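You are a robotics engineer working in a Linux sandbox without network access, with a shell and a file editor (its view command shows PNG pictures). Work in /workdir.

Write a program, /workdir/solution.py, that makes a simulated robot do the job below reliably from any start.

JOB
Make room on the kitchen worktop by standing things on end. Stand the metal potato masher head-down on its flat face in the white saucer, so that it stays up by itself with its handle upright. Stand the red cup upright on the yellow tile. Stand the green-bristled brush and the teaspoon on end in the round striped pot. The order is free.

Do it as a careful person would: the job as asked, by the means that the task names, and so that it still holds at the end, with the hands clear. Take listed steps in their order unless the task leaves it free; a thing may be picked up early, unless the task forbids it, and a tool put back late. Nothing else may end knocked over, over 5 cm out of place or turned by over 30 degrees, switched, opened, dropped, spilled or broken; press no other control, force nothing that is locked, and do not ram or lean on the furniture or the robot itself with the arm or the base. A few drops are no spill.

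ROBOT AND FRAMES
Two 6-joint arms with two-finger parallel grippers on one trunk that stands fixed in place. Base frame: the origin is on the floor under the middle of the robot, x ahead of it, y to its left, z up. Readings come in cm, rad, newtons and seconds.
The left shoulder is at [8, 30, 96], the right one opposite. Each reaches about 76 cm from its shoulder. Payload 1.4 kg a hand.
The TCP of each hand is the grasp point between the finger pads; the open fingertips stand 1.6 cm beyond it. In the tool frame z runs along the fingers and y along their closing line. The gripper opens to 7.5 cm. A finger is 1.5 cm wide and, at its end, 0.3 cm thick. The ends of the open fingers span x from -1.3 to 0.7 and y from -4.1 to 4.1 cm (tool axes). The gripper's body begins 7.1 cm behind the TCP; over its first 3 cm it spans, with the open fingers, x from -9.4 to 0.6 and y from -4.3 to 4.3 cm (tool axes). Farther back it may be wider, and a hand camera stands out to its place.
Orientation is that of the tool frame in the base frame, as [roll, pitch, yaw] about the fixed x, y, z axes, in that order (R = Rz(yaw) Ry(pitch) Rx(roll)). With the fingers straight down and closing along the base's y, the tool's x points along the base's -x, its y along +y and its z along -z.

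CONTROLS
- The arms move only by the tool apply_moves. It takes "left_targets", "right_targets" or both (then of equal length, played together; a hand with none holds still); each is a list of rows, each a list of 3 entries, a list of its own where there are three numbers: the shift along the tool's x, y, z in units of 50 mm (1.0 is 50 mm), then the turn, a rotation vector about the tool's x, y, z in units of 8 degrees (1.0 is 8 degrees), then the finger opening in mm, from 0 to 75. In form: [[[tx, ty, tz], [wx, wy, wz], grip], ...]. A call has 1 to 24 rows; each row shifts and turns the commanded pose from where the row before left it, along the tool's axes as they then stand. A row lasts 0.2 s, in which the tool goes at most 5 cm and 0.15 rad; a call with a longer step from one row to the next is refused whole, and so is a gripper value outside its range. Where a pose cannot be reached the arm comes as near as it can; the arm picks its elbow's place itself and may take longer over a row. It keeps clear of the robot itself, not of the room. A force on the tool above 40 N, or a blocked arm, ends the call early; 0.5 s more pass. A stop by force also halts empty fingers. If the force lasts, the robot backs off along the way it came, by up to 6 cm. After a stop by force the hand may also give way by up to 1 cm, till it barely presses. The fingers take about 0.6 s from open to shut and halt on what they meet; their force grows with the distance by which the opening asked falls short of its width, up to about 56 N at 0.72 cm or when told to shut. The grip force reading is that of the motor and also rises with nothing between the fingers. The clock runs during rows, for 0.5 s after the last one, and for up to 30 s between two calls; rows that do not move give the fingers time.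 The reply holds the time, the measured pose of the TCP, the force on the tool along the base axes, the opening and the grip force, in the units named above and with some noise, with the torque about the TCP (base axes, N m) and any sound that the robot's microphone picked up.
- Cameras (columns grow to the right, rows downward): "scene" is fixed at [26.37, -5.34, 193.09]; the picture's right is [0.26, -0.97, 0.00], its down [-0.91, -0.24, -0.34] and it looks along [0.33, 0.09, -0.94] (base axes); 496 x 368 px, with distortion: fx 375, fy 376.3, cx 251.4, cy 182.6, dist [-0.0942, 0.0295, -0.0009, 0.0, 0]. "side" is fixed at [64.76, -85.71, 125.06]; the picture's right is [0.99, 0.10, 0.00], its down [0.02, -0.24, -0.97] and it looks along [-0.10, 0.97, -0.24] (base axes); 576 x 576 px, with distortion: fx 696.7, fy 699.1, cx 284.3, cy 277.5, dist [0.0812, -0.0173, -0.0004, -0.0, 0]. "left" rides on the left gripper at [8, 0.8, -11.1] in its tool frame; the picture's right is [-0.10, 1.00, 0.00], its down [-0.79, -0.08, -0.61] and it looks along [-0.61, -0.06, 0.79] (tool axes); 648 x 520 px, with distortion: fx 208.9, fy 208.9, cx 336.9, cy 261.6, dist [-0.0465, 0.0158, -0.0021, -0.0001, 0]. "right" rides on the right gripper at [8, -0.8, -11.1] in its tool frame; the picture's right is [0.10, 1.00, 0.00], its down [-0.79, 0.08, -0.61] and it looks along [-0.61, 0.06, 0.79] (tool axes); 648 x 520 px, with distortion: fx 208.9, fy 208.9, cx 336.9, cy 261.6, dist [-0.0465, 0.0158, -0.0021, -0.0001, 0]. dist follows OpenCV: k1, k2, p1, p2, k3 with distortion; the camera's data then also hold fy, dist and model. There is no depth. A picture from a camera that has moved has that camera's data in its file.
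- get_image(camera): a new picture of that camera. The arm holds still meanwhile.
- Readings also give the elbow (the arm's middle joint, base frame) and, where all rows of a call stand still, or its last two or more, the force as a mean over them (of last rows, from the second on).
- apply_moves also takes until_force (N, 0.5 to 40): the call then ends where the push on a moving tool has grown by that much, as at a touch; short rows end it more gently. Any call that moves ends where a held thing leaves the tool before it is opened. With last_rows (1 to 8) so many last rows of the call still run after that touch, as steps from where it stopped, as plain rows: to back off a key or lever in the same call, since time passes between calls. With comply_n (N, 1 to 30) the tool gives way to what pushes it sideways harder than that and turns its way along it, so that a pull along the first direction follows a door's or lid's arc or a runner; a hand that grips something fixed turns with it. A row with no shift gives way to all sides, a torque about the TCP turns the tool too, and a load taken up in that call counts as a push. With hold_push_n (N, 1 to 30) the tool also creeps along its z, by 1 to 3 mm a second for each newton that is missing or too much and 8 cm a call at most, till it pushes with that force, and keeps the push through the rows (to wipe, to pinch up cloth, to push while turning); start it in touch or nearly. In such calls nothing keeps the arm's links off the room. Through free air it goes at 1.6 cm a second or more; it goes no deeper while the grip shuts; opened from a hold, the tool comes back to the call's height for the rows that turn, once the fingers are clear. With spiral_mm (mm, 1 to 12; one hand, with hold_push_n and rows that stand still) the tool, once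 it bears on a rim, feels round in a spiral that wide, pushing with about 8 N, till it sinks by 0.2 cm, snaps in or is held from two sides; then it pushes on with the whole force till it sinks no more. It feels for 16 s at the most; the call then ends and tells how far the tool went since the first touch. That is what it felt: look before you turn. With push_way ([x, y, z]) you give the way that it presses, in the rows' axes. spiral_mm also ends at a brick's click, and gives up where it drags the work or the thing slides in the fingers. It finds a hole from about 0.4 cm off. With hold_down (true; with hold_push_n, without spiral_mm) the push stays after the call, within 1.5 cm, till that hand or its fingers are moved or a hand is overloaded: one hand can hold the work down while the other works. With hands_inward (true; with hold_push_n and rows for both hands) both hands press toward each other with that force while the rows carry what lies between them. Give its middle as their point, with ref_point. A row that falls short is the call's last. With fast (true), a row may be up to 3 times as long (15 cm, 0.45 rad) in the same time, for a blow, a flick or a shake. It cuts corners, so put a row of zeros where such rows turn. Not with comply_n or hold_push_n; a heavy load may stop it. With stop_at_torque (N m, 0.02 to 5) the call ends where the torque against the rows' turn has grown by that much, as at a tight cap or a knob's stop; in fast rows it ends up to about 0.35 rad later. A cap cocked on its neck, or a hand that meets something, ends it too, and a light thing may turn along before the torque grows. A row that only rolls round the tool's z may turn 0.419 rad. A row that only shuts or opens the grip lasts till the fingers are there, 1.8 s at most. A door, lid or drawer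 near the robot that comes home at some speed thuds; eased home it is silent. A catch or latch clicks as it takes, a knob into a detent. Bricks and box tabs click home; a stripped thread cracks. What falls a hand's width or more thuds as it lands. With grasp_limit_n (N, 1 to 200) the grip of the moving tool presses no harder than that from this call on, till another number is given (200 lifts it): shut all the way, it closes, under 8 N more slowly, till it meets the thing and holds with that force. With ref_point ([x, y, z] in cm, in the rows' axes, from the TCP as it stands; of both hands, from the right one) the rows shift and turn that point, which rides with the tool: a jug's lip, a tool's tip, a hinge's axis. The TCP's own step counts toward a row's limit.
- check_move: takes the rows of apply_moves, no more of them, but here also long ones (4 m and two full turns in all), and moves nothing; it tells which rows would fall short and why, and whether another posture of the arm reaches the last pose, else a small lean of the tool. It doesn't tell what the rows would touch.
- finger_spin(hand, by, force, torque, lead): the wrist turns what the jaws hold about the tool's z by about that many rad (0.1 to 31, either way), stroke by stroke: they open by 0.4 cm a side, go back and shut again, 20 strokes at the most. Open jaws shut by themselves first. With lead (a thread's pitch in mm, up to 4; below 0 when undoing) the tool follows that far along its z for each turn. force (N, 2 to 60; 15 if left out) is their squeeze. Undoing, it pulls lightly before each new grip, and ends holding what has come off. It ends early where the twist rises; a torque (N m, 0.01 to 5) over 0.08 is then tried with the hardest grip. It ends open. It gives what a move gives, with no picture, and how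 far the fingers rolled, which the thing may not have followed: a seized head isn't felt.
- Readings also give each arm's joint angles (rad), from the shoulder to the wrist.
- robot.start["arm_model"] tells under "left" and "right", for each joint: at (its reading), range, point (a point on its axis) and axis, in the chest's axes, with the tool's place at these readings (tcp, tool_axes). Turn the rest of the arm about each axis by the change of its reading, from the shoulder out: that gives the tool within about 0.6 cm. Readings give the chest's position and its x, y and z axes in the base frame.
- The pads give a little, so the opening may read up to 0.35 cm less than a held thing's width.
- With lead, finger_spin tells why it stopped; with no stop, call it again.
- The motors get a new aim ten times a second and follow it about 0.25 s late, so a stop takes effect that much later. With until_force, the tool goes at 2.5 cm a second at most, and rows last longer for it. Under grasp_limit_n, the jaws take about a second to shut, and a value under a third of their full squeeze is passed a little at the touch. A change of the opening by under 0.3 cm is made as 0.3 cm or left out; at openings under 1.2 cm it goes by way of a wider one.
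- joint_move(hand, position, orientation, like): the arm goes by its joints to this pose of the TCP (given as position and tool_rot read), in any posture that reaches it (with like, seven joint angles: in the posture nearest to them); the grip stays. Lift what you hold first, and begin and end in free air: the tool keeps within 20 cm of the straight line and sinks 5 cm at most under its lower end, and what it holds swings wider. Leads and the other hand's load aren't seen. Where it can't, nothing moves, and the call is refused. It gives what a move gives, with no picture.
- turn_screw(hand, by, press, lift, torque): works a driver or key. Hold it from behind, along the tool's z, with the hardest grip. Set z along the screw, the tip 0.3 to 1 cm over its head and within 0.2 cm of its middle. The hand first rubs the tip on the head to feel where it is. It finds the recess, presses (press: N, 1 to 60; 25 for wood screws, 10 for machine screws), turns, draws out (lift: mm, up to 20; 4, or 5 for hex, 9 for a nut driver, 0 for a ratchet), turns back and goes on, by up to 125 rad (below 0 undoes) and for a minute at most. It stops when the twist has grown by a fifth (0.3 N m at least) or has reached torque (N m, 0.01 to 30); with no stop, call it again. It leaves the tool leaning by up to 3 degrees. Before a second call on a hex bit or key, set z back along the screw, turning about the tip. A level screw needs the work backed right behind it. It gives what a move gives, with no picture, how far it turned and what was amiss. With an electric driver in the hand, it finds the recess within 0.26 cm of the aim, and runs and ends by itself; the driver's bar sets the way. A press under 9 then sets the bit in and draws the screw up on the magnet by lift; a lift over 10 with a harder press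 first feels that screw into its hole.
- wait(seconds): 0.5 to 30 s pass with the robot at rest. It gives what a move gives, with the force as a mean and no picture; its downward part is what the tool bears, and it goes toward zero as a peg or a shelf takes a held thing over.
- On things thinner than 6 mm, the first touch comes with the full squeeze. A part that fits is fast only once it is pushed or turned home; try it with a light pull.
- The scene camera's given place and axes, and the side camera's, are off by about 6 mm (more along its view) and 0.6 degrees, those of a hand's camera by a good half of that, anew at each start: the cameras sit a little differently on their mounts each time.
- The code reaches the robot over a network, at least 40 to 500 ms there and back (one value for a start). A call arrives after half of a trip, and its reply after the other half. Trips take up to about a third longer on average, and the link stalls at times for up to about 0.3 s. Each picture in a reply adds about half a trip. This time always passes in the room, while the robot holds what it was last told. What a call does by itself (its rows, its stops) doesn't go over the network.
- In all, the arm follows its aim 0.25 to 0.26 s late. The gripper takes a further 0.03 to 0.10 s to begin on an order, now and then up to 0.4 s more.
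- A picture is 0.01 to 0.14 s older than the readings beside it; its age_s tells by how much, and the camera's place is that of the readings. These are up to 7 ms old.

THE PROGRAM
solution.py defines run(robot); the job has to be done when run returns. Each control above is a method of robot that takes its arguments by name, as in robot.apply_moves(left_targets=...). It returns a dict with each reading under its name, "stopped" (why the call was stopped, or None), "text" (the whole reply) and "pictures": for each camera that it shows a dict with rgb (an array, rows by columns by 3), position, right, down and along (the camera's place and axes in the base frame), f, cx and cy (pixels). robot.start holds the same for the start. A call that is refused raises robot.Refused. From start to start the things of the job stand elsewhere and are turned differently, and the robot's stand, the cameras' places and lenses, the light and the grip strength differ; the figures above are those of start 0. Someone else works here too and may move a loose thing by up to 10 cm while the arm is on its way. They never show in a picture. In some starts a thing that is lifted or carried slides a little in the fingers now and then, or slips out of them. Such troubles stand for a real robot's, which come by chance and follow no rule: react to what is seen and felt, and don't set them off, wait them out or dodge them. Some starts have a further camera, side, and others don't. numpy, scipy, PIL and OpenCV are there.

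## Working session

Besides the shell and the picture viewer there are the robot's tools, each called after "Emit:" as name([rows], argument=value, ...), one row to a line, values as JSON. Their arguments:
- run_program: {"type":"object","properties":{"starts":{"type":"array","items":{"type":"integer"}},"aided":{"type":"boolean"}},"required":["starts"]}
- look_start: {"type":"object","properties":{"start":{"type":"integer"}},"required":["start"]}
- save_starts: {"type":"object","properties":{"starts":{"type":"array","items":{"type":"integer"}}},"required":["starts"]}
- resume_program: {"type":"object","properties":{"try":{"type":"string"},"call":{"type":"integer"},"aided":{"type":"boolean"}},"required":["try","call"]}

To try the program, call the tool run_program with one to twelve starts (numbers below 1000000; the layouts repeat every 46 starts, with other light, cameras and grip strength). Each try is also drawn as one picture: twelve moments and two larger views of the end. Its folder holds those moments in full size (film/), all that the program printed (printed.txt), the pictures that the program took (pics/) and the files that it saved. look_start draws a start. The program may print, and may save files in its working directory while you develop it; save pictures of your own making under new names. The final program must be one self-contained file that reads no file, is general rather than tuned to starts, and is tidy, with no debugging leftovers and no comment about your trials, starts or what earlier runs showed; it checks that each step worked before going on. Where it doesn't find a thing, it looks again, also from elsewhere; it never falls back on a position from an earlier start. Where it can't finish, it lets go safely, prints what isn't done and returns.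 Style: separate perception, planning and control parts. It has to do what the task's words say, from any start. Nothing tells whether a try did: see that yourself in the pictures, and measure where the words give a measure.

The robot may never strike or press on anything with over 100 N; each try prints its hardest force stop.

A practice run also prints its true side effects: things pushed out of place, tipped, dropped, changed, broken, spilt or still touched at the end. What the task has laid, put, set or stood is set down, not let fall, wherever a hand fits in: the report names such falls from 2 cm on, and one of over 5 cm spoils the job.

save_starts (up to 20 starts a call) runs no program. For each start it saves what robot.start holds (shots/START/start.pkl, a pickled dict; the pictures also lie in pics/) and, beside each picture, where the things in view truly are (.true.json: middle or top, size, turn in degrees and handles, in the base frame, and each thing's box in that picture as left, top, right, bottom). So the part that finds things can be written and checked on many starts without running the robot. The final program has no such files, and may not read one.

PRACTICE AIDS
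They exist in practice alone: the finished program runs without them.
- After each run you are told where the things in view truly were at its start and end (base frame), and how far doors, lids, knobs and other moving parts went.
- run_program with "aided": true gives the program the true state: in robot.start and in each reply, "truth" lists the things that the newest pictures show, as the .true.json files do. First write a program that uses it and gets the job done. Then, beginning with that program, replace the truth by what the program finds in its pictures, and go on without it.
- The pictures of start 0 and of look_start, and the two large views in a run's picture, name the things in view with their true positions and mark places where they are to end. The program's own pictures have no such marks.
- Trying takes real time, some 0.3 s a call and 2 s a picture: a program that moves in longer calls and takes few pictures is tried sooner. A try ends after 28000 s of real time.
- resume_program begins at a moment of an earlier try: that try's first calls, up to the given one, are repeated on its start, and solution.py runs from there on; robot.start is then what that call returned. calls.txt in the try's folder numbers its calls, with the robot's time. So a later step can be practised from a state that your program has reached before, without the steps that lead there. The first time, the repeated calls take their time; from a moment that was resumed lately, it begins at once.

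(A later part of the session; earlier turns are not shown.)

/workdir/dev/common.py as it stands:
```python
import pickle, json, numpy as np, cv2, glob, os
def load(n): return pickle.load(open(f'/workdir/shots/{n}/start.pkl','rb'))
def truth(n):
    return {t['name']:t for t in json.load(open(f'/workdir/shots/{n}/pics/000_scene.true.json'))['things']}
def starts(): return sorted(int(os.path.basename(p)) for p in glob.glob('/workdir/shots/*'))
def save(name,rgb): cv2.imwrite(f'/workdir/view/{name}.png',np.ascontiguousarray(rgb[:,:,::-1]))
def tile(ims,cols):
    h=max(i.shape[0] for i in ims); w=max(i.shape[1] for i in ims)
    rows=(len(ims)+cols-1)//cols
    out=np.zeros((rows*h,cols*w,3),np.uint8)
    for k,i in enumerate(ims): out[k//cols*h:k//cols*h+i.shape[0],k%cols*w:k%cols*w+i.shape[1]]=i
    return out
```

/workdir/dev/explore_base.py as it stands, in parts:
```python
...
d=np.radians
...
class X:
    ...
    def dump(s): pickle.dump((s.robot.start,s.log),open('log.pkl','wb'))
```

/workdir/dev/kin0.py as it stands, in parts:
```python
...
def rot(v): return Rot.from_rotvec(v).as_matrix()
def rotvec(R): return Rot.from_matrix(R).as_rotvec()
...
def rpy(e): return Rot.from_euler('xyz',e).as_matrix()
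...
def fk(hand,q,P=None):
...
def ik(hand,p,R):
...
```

View /workdir/view/z.png

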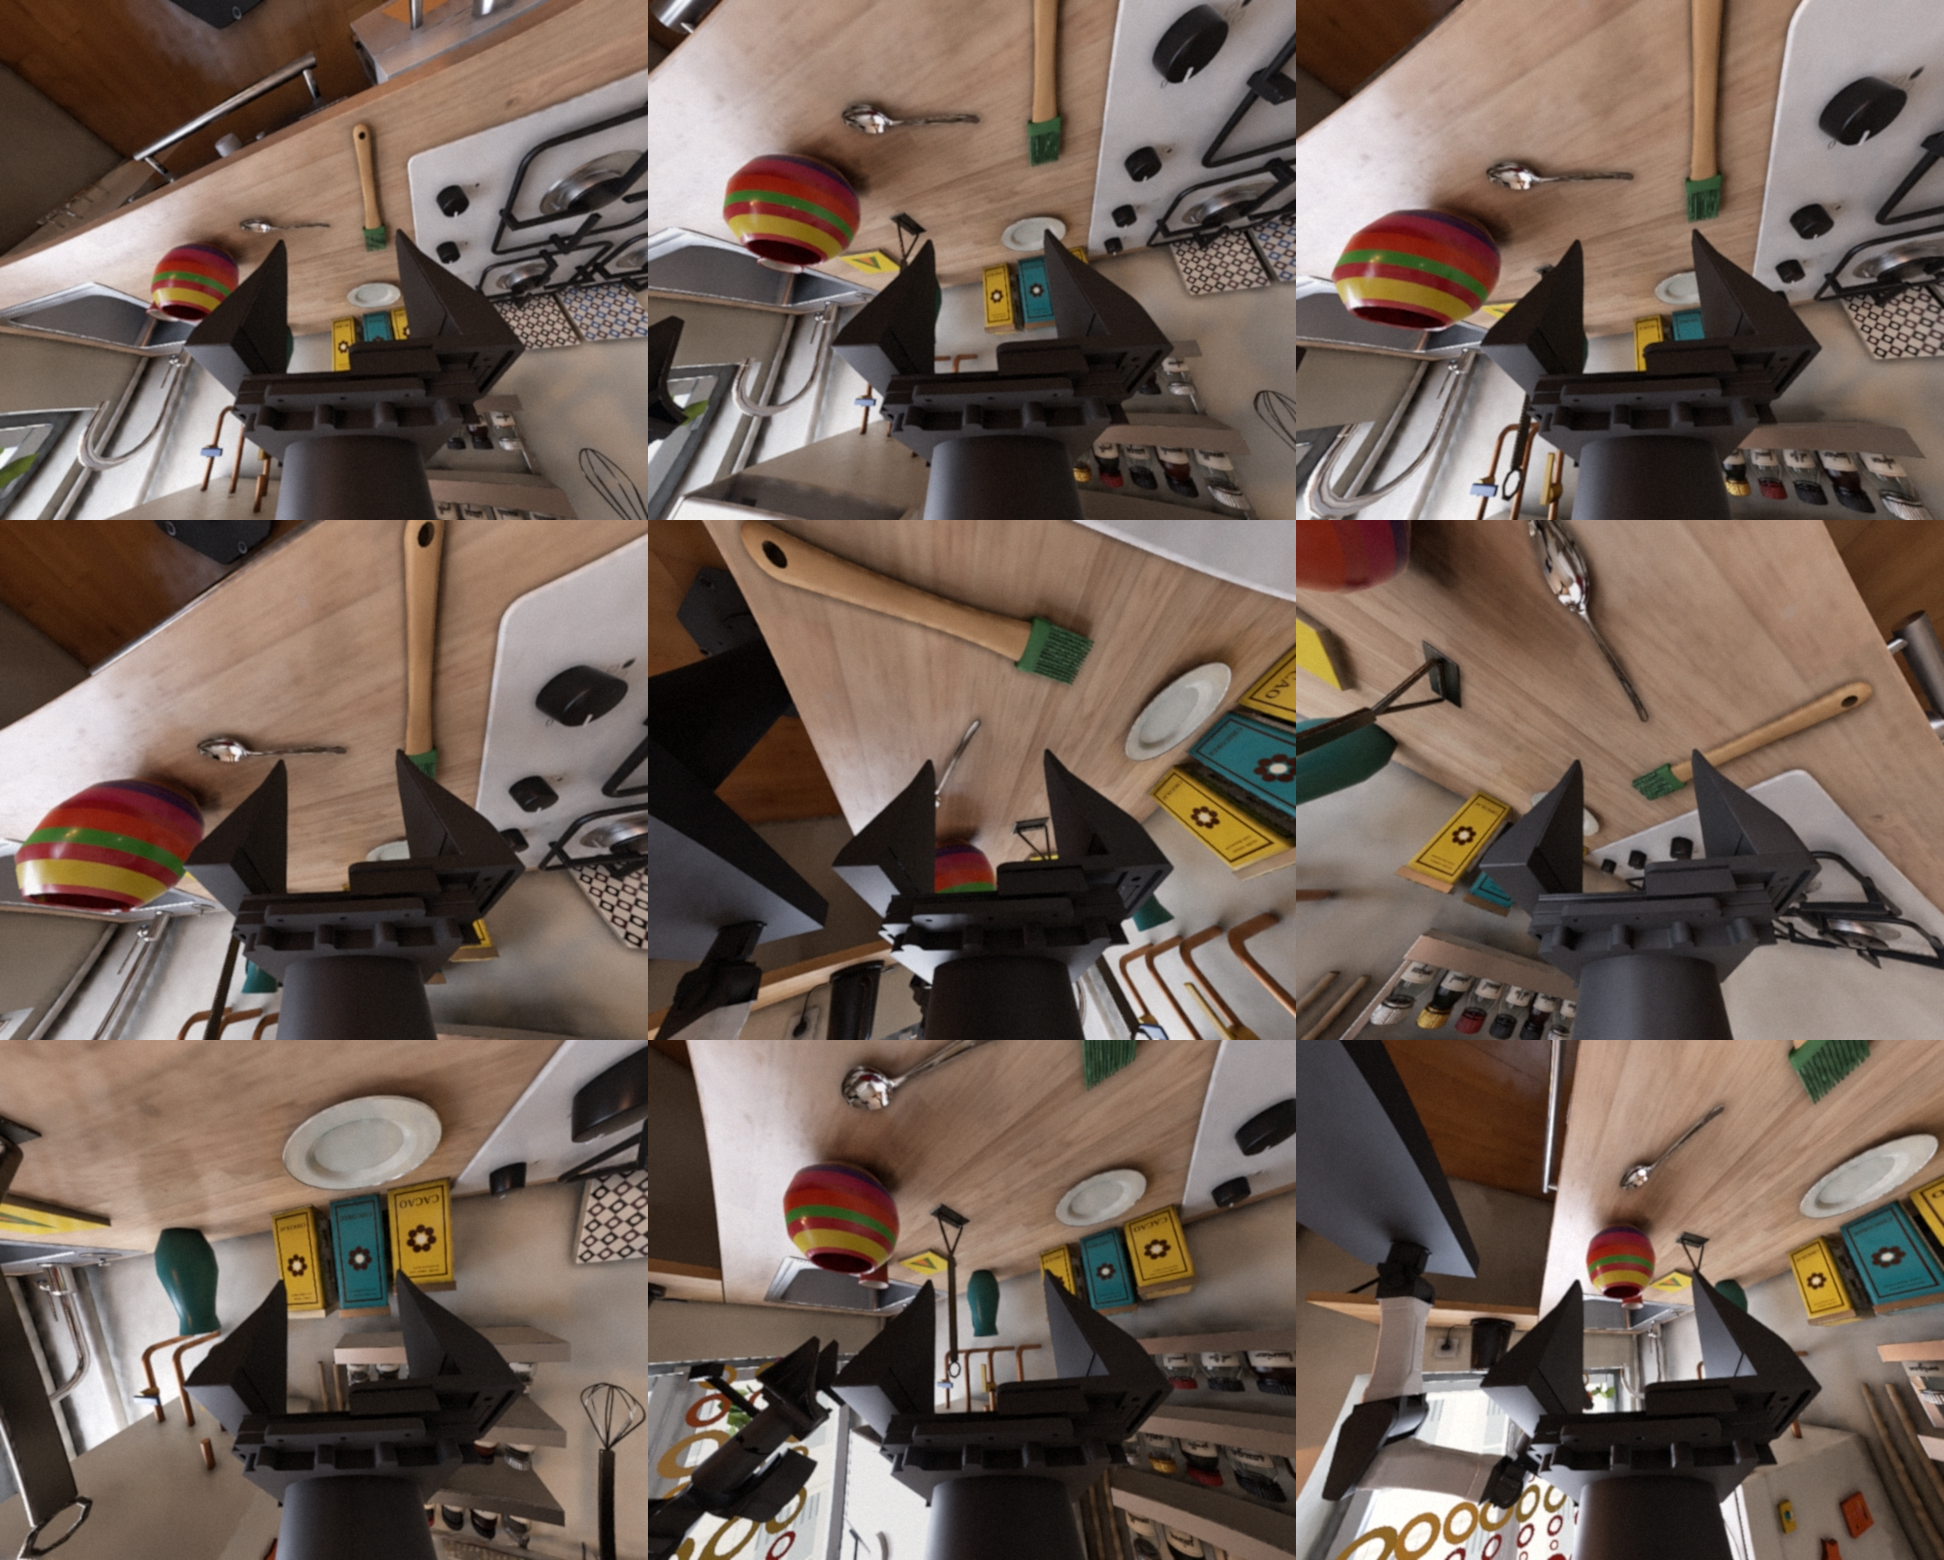

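View /workdir/view/z2.png

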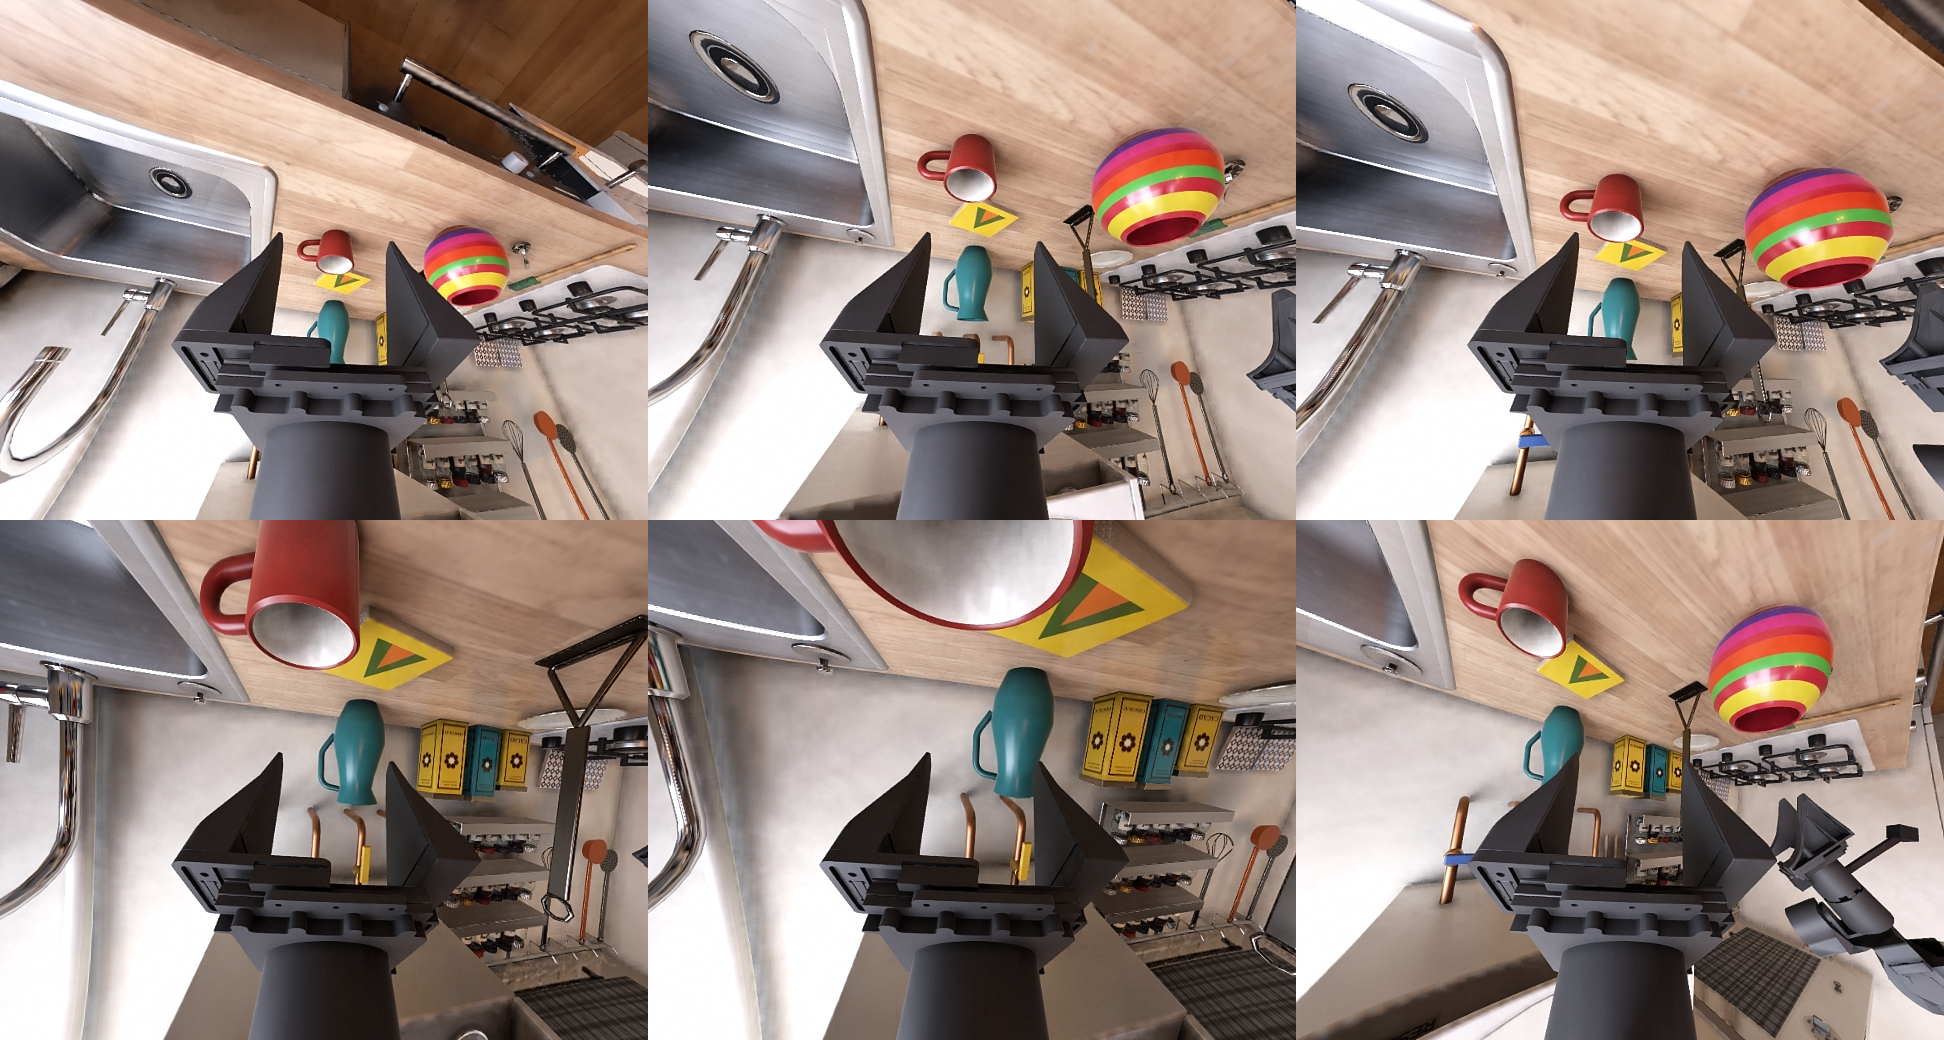

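```bash
cd /workdir/dev; cat > ba0.py <<'E'
from common import *; from kin0 import *
import sys, scipy.sparse as sp, time
from scipy.optimize import least_squares
np.set_printoptions(precision=2,suppress=True,linewidth=200)
class Cam:
    def __init__(s,p):
        s.p=np.array(p['position'],float); R=np.array([p['right'],p['down'],p['along']]).T
        u,_,v=np.linalg.svd(R); s.R=u@v
        s.K=np.array([[p['f'],0,p['cx']],[0,p['fy'],p['cy']],[0,0,1]]); s.d=np.array(p['dist'],float); s.rgb=p['rgb']
    def proj(s,X):
        c=(X-s.p)@s.R; z=np.maximum(c[...,2],1e-3); x,y=c[...,0]/z,c[...,1]/z; r=np.minimum(x*x+y*y,9)
        k=1+s.d[0]*r+s.d[1]*r*r
        xd=x*k+2*s.d[2]*x*y+s.d[3]*(r+2*x*x); yd=y*k+s.d[2]*(r+2*y*y)+2*s.d[3]*x*y
        return np.stack([s.K[0,0]*xd+s.K[0,2],s.K[1,1]*yd+s.K[1,2]],-1)
MOUNT={}
def mount(h,st):
    c=Cam(st['pictures'][h]); p,R=fk(h,st[h+'_joint angles']); R=rpy(st[h+'_tool_rot']); p=np.array(st[h+'_position'])
    return R.T@(c.p-p),R.T@c.R
def gripmask():
    m=np.full((520,648),255,np.uint8)
    cv2.fillPoly(m,[np.array([(270,225),(295,225),(295,330),(385,330),(385,222),(410,222),(535,340),(490,420),(450,520),(240,520),(200,400),(160,345)])],0)
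    return m
sift=cv2.SIFT_create(contrastThreshold=0.012)
def feats(c,hand):
    g=cv2.cvtColor(c.rgb,cv2.COLOR_RGB2GRAY); m=gripmask() if hand else np.full(g.shape,255,np.uint8)
    out=[]
    for O,U,V,w,h,s in(((100,65,91),(0,-1,0),(-1,0,0),600,330,.2),((92,75,150),(0,-1,0),(0,0,-1),560,260,.25)):
        X=np.array(O)+np.arange(w)[None,:,None]*s*np.array(U)+np.arange(h)[:,None,None]*s*np.array(V)
        uv=c.proj(X).astype(np.float32)
        im=cv2.remap(g,uv,None,cv2.INTER_CUBIC,borderMode=cv2.BORDER_REPLICATE); mm=cv2.erode(cv2.remap(m,uv,None,cv2.INTER_NEAREST),np.ones((7,7)))
        k=sift.detect(im,mm); k=list({(round(a.pt[0],1),round(a.pt[1],1)):a for a in k}.values())
        for a in k: a.angle=0
        if len(k)<5: out.append(None); continue
        k,de=sift.compute(im,k); pt=np.array([a.pt for a in k])-.25
        X=np.array(O)+pt[:,:1]*s*np.array(U)+pt[:,1:]*s*np.array(V)
        b=(X-c.p)@c.R; b/=np.linalg.norm(b,axis=1)[:,None]
        de=np.sqrt(de/de.sum(1)[:,None]); out.append((b,de,X))
    return out
def solve(run):
    st,log=pickle.load(open(run+'/log.pkl','rb'))
    names=[list(r['pictures'])[0] for r in log]; cams=[Cam(list(r['pictures'].values())[0]) for r in log]
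    keep=[i for i,n in enumerate(names) if n!='side']; names=[names[i] for i in keep]; cams=[cams[i] for i in keep]
    F=[feats(c,n!='scene') for c,n in zip(cams,names)]
    tcp=[];TR=[]
    for c,n in zip(cams,names):
        if n=='scene': tcp.append(c.p); TR.append(c.R)
        else: t,R=mount(n,st); TR.append(c.R@R.T); tcp.append(c.p-TR[-1]@t)
    tcp=np.array(tcp); M=[]
    for i in range(len(cams)):
        for j in range(i):
            for l in range(2):
                if F[i][l] is None or F[j][l] is None: continue
                (b1,d1,X1),(b2,d2,X2)=F[i][l],F[j][l]
                D=2-2*d1@d2.T; D[np.linalg.norm(X1[:,None]-X2[None],axis=2)>14]=9
                a=D.argmin(1); o=np.partition(D,1,1); ok=(o[:,0]<.55*o[:,1])&(D.argmin(0)[a]==np.arange(len(a)))&(o[:,0]<.2)
                for k in np.nonzero(ok)[0]: M.append((i,j,l,*b1[k],*b2[a[k]]))
    M=np.array(M); I,J=M[:,0].astype(int),M[:,1].astype(int); n=len(cams)
    P0=np.array([c.p for c in cams]); R0=np.array([c.R for c in cams])
    def poses(x):
        x=x.reshape(n,6); D=rot(x[:,:3]); return tcp+x[:,3:]+np.einsum('nij,nj->ni',D,P0-tcp),D@R0
    sig=np.array([[.01]*3+[.6]*3 if k=='scene' else [.07]*3+[.6]*3 for k in names]).ravel()
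    def res(x,W,plane):
        P,R=poses(x); a=np.einsum('nij,nj->ni',R[I],M[:,3:6]); b=np.einsum('nij,nj->ni',R[J],M[:,6:9]); t=P[J]-P[I]+1e-6
        na,nb=np.cross(t,a),np.cross(t,b)
        e=(na*b).sum(1)/np.sqrt((na**2).sum(1)+(nb**2).sum(1))
        la=(91-P[I,2])/np.minimum(a[:,2],-.01); lb=(91-P[J,2])/np.minimum(b[:,2],-.01)
        v=P[I]+a*la[:,None]-P[J]; v/=np.linalg.norm(v,axis=1)[:,None]
        u=P[J]+b*lb[:,None]-P[I]; u/=np.linalg.norm(u,axis=1)[:,None]
        e1,e2=np.linalg.norm(v-b,axis=1),np.linalg.norm(u-a,axis=1)
        f=np.sqrt(np.maximum((e1*e2)**2/(e1**2+e2**2+1e-12)-e*e,1e-12))
        return e,f
    x=np.zeros(6*n)
    XM=P0[I]+np.einsum('nij,nj->ni',R0[I],M[:,3:6])*((91-P0[I,2])/np.einsum('nij,nj->ni',R0[I],M[:,3:6])[:,2])[:,None]
    pl=(M[:,2]==0)&(XM[:,0]>37)&(XM[:,0]<82)&(XM[:,1]<33)&(XM[:,1]>-30)
    for s in [.05,.03,.02,.01,.01,.006,.006,.004,.004,.003,.003,.003,.003,.003,.003]:
        e,f=res(x,0,0); w=1/(1+(e/s)**2)/.006; w2=pl/(1+(e*e+f*f)/s**2)/.006
        r0=np.r_[e*w,f*w2]; Jm=np.zeros((len(r0),6*n),np.float32)
        for k in range(6*n):
            y=x.copy(); y[k]+=1e-6; e,f=res(y,0,0); Jm[:,k]=(np.r_[e*w,f*w2]-r0)/1e-6
        Jm=Jm.astype(float); x=x-np.linalg.solve(Jm.T@Jm+np.diag(1/sig**2),Jm.T@r0+x/sig**2)
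    e,f=res(x,0,0); inl=abs(e)<.005; x=x.reshape(n,6); P,R=poses(x.ravel())
    out=[]
    for i,k in enumerate(names):
        q=ik(k,tcp[i],TR[i]) if k!='scene' else None
        out.append(dict(name=k,q=q,x=x[i],tcp=tcp[i],TR=TR[i],P=P[i],R=R[i],n=int((inl&((I==i)|(J==i))).sum()),pic=cams[i]))
    print(len(M),inl.mean(),np.median(abs(e)),(pl&inl&(f<.005)).sum())
    return out
if __name__=='__main__':
    import ba0
    for run in sys.argv[1:]:
        out=ba0.solve(run); pickle.dump(out,open(run+'/ba.pkl','wb'))
        for h in('scene','left','right'):
            for o in out:
                if o['name']==h: print(h[0],o['n'],'tcp',o['tcp'].round(0),'dp',o['x'][3:],'rot base',np.degrees(o['x'][:3]).round(1),'tool',np.degrees(o['TR'].T@o['x'][:3]).round(1))
E
time python3 ba0.py ../runs/005_start3
```

```text
16582 0.8062959835966711 0.0010710292570177368 4037
s 1790 tcp [ 17.  -8. 190.] dp [-0.21 -0.4   0.55] rot base [-0.2 -0.1  0.4] tool [ 0.   0.  -0.4]
s 1758 tcp [ 17.  -8. 190.] dp [-0.22 -0.41  0.56] rot base [-0.2 -0.1  0.4] tool [ 0.   0.  -0.4]
l 373 tcp [ 30.  30. 104.] dp [-0.07 -0.16 -0.24] rot base [-0.1  2.2 -1.1] tool [0.2 2.2 1.1]
l 805 tcp [ 38.  27. 108.] dp [ 0.06 -0.07 -0.29] rot base [ 0.6  2.  -0.9] tool [0.2 2.1 0.9]
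l 1082 tcp [ 48.  22. 109.] dp [ 0.22  0.   -0.37] rot base [ 1.2  2.3 -0.9] tool [-0.   2.5  1.1]
l 710 tcp [ 48.  22. 103.] dp [ 0.21 -0.01 -0.44] rot base [ 0.9  2.1 -1. ] tool [0.  2.3 1.1]
l 391 tcp [46. 22. 98.] dp [ 0.15  0.07 -0.48] rot base [ 0.7  2.2 -1. ] tool [0.1 2.3 1. ]
l 508 tcp [ 48.  22. 100.] dp [-0.18 -0.09 -0.69] rot base [ 1.   1.9 -1. ] tool [1.8 1.2 1.1]
l 475 tcp [ 48.  22. 100.] dp [ 0.18  0.23 -0.55] rot base [ 0.5  2.4 -1.4] tool [-1.7  1.8  1.3]
l 982 tcp [ 55.  22. 102.] dp [ 0.36  0.12 -0.62] rot base [ 1.2  2.2 -0.8] tool [-0.3  2.4  1.1]
l 724 tcp [ 62.  22. 102.] dp [ 0.36 -0.1  -0.58] rot base [ 1.6  2.4 -0.9] tool [-0.2  2.6  1.5]
l 524 tcp [ 68.  22. 104.] dp [ 0.53 -0.08 -0.62] rot base [ 1.9  2.4 -0.7] tool [-0.   2.7  1.6]
l 734 tcp [ 50.  18. 111.] dp [ 0.25 -0.12 -0.64] rot base [ 1.5  1.6 -0.7] tool [0.2 2.1 0.8]
l 757 tcp [ 40.  18. 112.] dp [-0.11 -0.34 -0.15] rot base [ 1.3  1.4 -0.7] tool [0.9 1.8 0.3]
l 799 tcp [ 38.  27. 108.] dp [ 0.01 -0.29 -0.34] rot base [ 0.5  2.1 -1.4] tool [0.5 2.1 1.3]
l 360 tcp [ 30.  30. 104.] dp [-0.01 -0.21 -0.38] rot base [-0.2  2.  -1.4] tool [0.3 2.  1.3]
r 703 tcp [ 30. -30. 104.] dp [ 0.14  0.05 -0.02] rot base [ 0.5 -2.1  0.1] tool [-0.5 -2.1 -0.1]
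r 1254 tcp [ 38. -27. 108.] dp [-0.05 -0.    0.17] rot base [ 0.7 -2.  -0.1] tool [-0.2 -2.1  0.1]
r 1402 tcp [ 48. -22. 109.] dp [-0.17  0.08  0.31] rot base [ 1.  -1.8  0.1] tool [-0.4 -2.   0.2]
r 1164 tcp [ 48. -22. 104.] dp [-0.08  0.12  0.24] rot base [ 1.  -1.8  0. ] tool [-0.5 -2.   0.2]
r 747 tcp [ 46. -22. 100.] dp [-0.03  0.17  0.2 ] rot base [ 1.  -1.8 -0. ] tool [-0.4 -2.   0.1]
r 627 tcp [ 48. -22. 102.] dp [-0.13  0.13  0.31] rot base [ 1.1 -1.5 -0. ] tool [ 1.2 -1.4  0.3]
r 750 tcp [ 48. -22. 102.] dp [-0.03  0.23  0.35] rot base [ 0.6 -1.9  0.2] tool [-1.8 -0.9 -0.2]
r 964 tcp [ 55. -22. 104.] dp [-0.16  0.1   0.36] rot base [ 1.  -1.7  0. ] tool [-0.6 -1.9  0.4]
r 1050 tcp [ 62. -22. 104.] dp [-0.24  0.39  0.48] rot base [ 1.  -1.6  0.4] tool [-0.7 -1.7  0.3]
r 790 tcp [ 68. -22. 103.] dp [-0.36  0.41  0.5 ] rot base [ 0.9 -1.6  0.4] tool [-0.7 -1.7  0.3]
r 1453 tcp [ 50. -18. 111.] dp [-0.24 -0.02  0.38] rot base [ 0.9 -1.6 -0. ] tool [ 0.1 -1.8 -0. ]
r 1128 tcp [ 40. -18. 112.] dp [-0.21 -0.12  0.38] rot base [ 0.9 -1.6 -0. ] tool [ 0.8 -1.5 -0.5]
r 1170 tcp [ 38. -27. 108.] dp [-0.04  0.18  0.16] rot base [ 0.8 -1.9  0.3] tool [-0.3 -2.1 -0.2]
r 766 tcp [ 30. -30. 104.] dp [ 0.1   0.15 -0.05] rot base [ 0.5 -2.2  0.3] tool [-0.5 -2.2 -0.2]
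real	0m50.635s
user	1m0.767s
sys	0m6.663s
```

```bash
cd /workdir/dev; export OMP_NUM_THREADS=1 OPENBLAS_NUM_THREADS=1; (python3 ba0.py ../runs/005_start7 | head -1 & python3 ba0.py ../runs/005_start13 | head -1; wait); cat > fit0.py <<'E'
from ba0 import *
def jac(h,q):
    p,R=fk(h,q); J=np.zeros((6,6))
    for a,k in enumerate((0,1,3,4,5,6)):
        d=q.copy(); d[k]+=1e-6; p2,R2=fk(h,d); J[:3,a]=rotvec(R2@R.T)/1e-6; J[3:,a]=(p2-p)/1e-6
    return J
for run in sys.argv[1:]:
    out=pickle.load(open(run+'/ba.pkl','rb'))
    for mode in ('joint+mount',):
        A=[];b=[];tags=[]
        for o in out:
            if o['name']=='scene': continue
            a=np.zeros((6,30)); k=0 if o['name']=='left' else 12
            a[:,k:k+6]=jac(o['name'],o['q'])
            a[:3,k+6:k+9]=o['TR']; a[3:,k+9:k+12]=o['TR']
            v=o['tcp']-[50,0,91]; a[:3,24:27]=np.eye(3); a[3:,24:27]=-np.array([[0,-v[2],v[1]],[v[2],0,-v[0]],[-v[1],v[0],0]]); a[3:,27:30]=np.eye(3)
            A.append(a); b.append(o['x']); tags.append(o['name'])
        w=np.array([1/.004]*3+[1/.1]*3); A=np.array(A); b=np.array(b)
        sig=np.array(([.05]*6+[.05]*3+[.5]*3)*2+[.005]*3+[.5]*3)
        Aw=(A*w[:,None]).reshape(-1,30); bw=(b*w).ravel()
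        x=np.linalg.solve(Aw.T@Aw+np.diag(1/sig**2),Aw.T@bw); r=b-A@x
        print(run)
        for k in (0,12): print(' joints',np.degrees(x[k:k+6]),'mount',np.degrees(x[k+6:k+9]),x[k+9:k+12])
        print(' gauge',np.degrees(x[24:27]),x[27:],'res rms',np.degrees(r[:,:3].std(0)),r[:,3:].std(0),'max',np.degrees(abs(r[:,:3]).max(0)),abs(r[:,3:]).max(0))
        for h in('left','right'): 
            t=np.array([np.r_[np.degrees(o['TR'].T@o['x'][:3]),o['x'][3:]] for o in out if o['name']==h]); print('  raw tool-frame mean',t.mean(0),'std',t.std(0))
E
python3 fit0.py ../runs/005_start{3,7,13}
```

```text
14896 0.7959854994629431 0.0011304745531981967 3688
17433 0.8133425113290885 0.0011089880880292384 4953
../runs/005_start3
 joints [-0.96  0.35 -0.64  2.18 -0.58 -0.62] mount [-0.18  0.4   0.96] [-0.34 -0.13  0.44]
 joints [ 0.82 -0.72  0.53 -1.53  0.04  0.28] mount [-0.19 -0.22  0.09] [ 0.14  0.08 -0.31]
 gauge [ 0.29  0.04 -0.45] [ 0.09 -0.44 -0.2 ] res rms [0.1  0.16 0.17] [0.05 0.09 0.08] max [0.24 0.36 0.28] [0.1  0.18 0.24]
  raw tool-frame mean [ 0.15  2.15  1.1   0.14 -0.07 -0.46] std [0.71 0.38 0.31 0.2  0.15 0.16]
  raw tool-frame mean [-0.33 -1.82  0.05 -0.11  0.13  0.27] std [0.67 0.33 0.25 0.13 0.14 0.16]
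../runs/005_start7
 joints [-0.97  0.45 -0.57 -1.61 -2.93 -1.13] mount [ 0.02 -0.1   1.38] [ 0.29 -0.1   0.1 ]
 joints [ 0.25 -0.3   0.14 -3.06  0.3  -1.84] mount [ 0.31 -0.1  -1.97] [-0.6   0.05  0.26]
 gauge [ 0.23 -0.08 -0.89] [-1.1  -0.02  0.1 ] res rms [0.08 0.17 0.18] [0.04 0.08 0.07] max [0.2  0.4  0.39] [0.1  0.23 0.16]
  raw tool-frame mean [ 2.29 -2.03  2.67 -0.11 -0.24  0.19] std [0.85 0.93 0.24 0.05 0.1  0.16]
  raw tool-frame mean [ 1.07 -3.11 -3.43  0.15  0.3   0.54] std [1.25 0.62 0.42 0.18 0.34 0.54]
../runs/005_start13
 joints [-1.6   0.9  -1.58  2.64  0.34 -1.27] mount [0.18 0.16 1.32] [ 0.17 -0.02  0.39]
 joints [ 1.55 -0.79  0.94 -4.18 -0.95  1.49] mount [-0.06 -0.61  1.28] [-0.26  0.08 -0.32]
 gauge [ 0.11 -0.07 -1.52] [-0.38 -1.59 -0.23] res rms [0.11 0.23 0.19] [0.07 0.11 0.11] max [0.33 0.5  0.42] [0.18 0.22 0.28]
  raw tool-frame mean [-0.04  1.95  2.43  0.02 -0.16 -0.66] std [0.76 0.4  0.32 0.22 0.16 0.23]
  raw tool-frame mean [-0.54 -4.47  2.48 -0.02  0.17  0.65] std [1.63 0.74 0.51 0.34 0.2  0.49]
```

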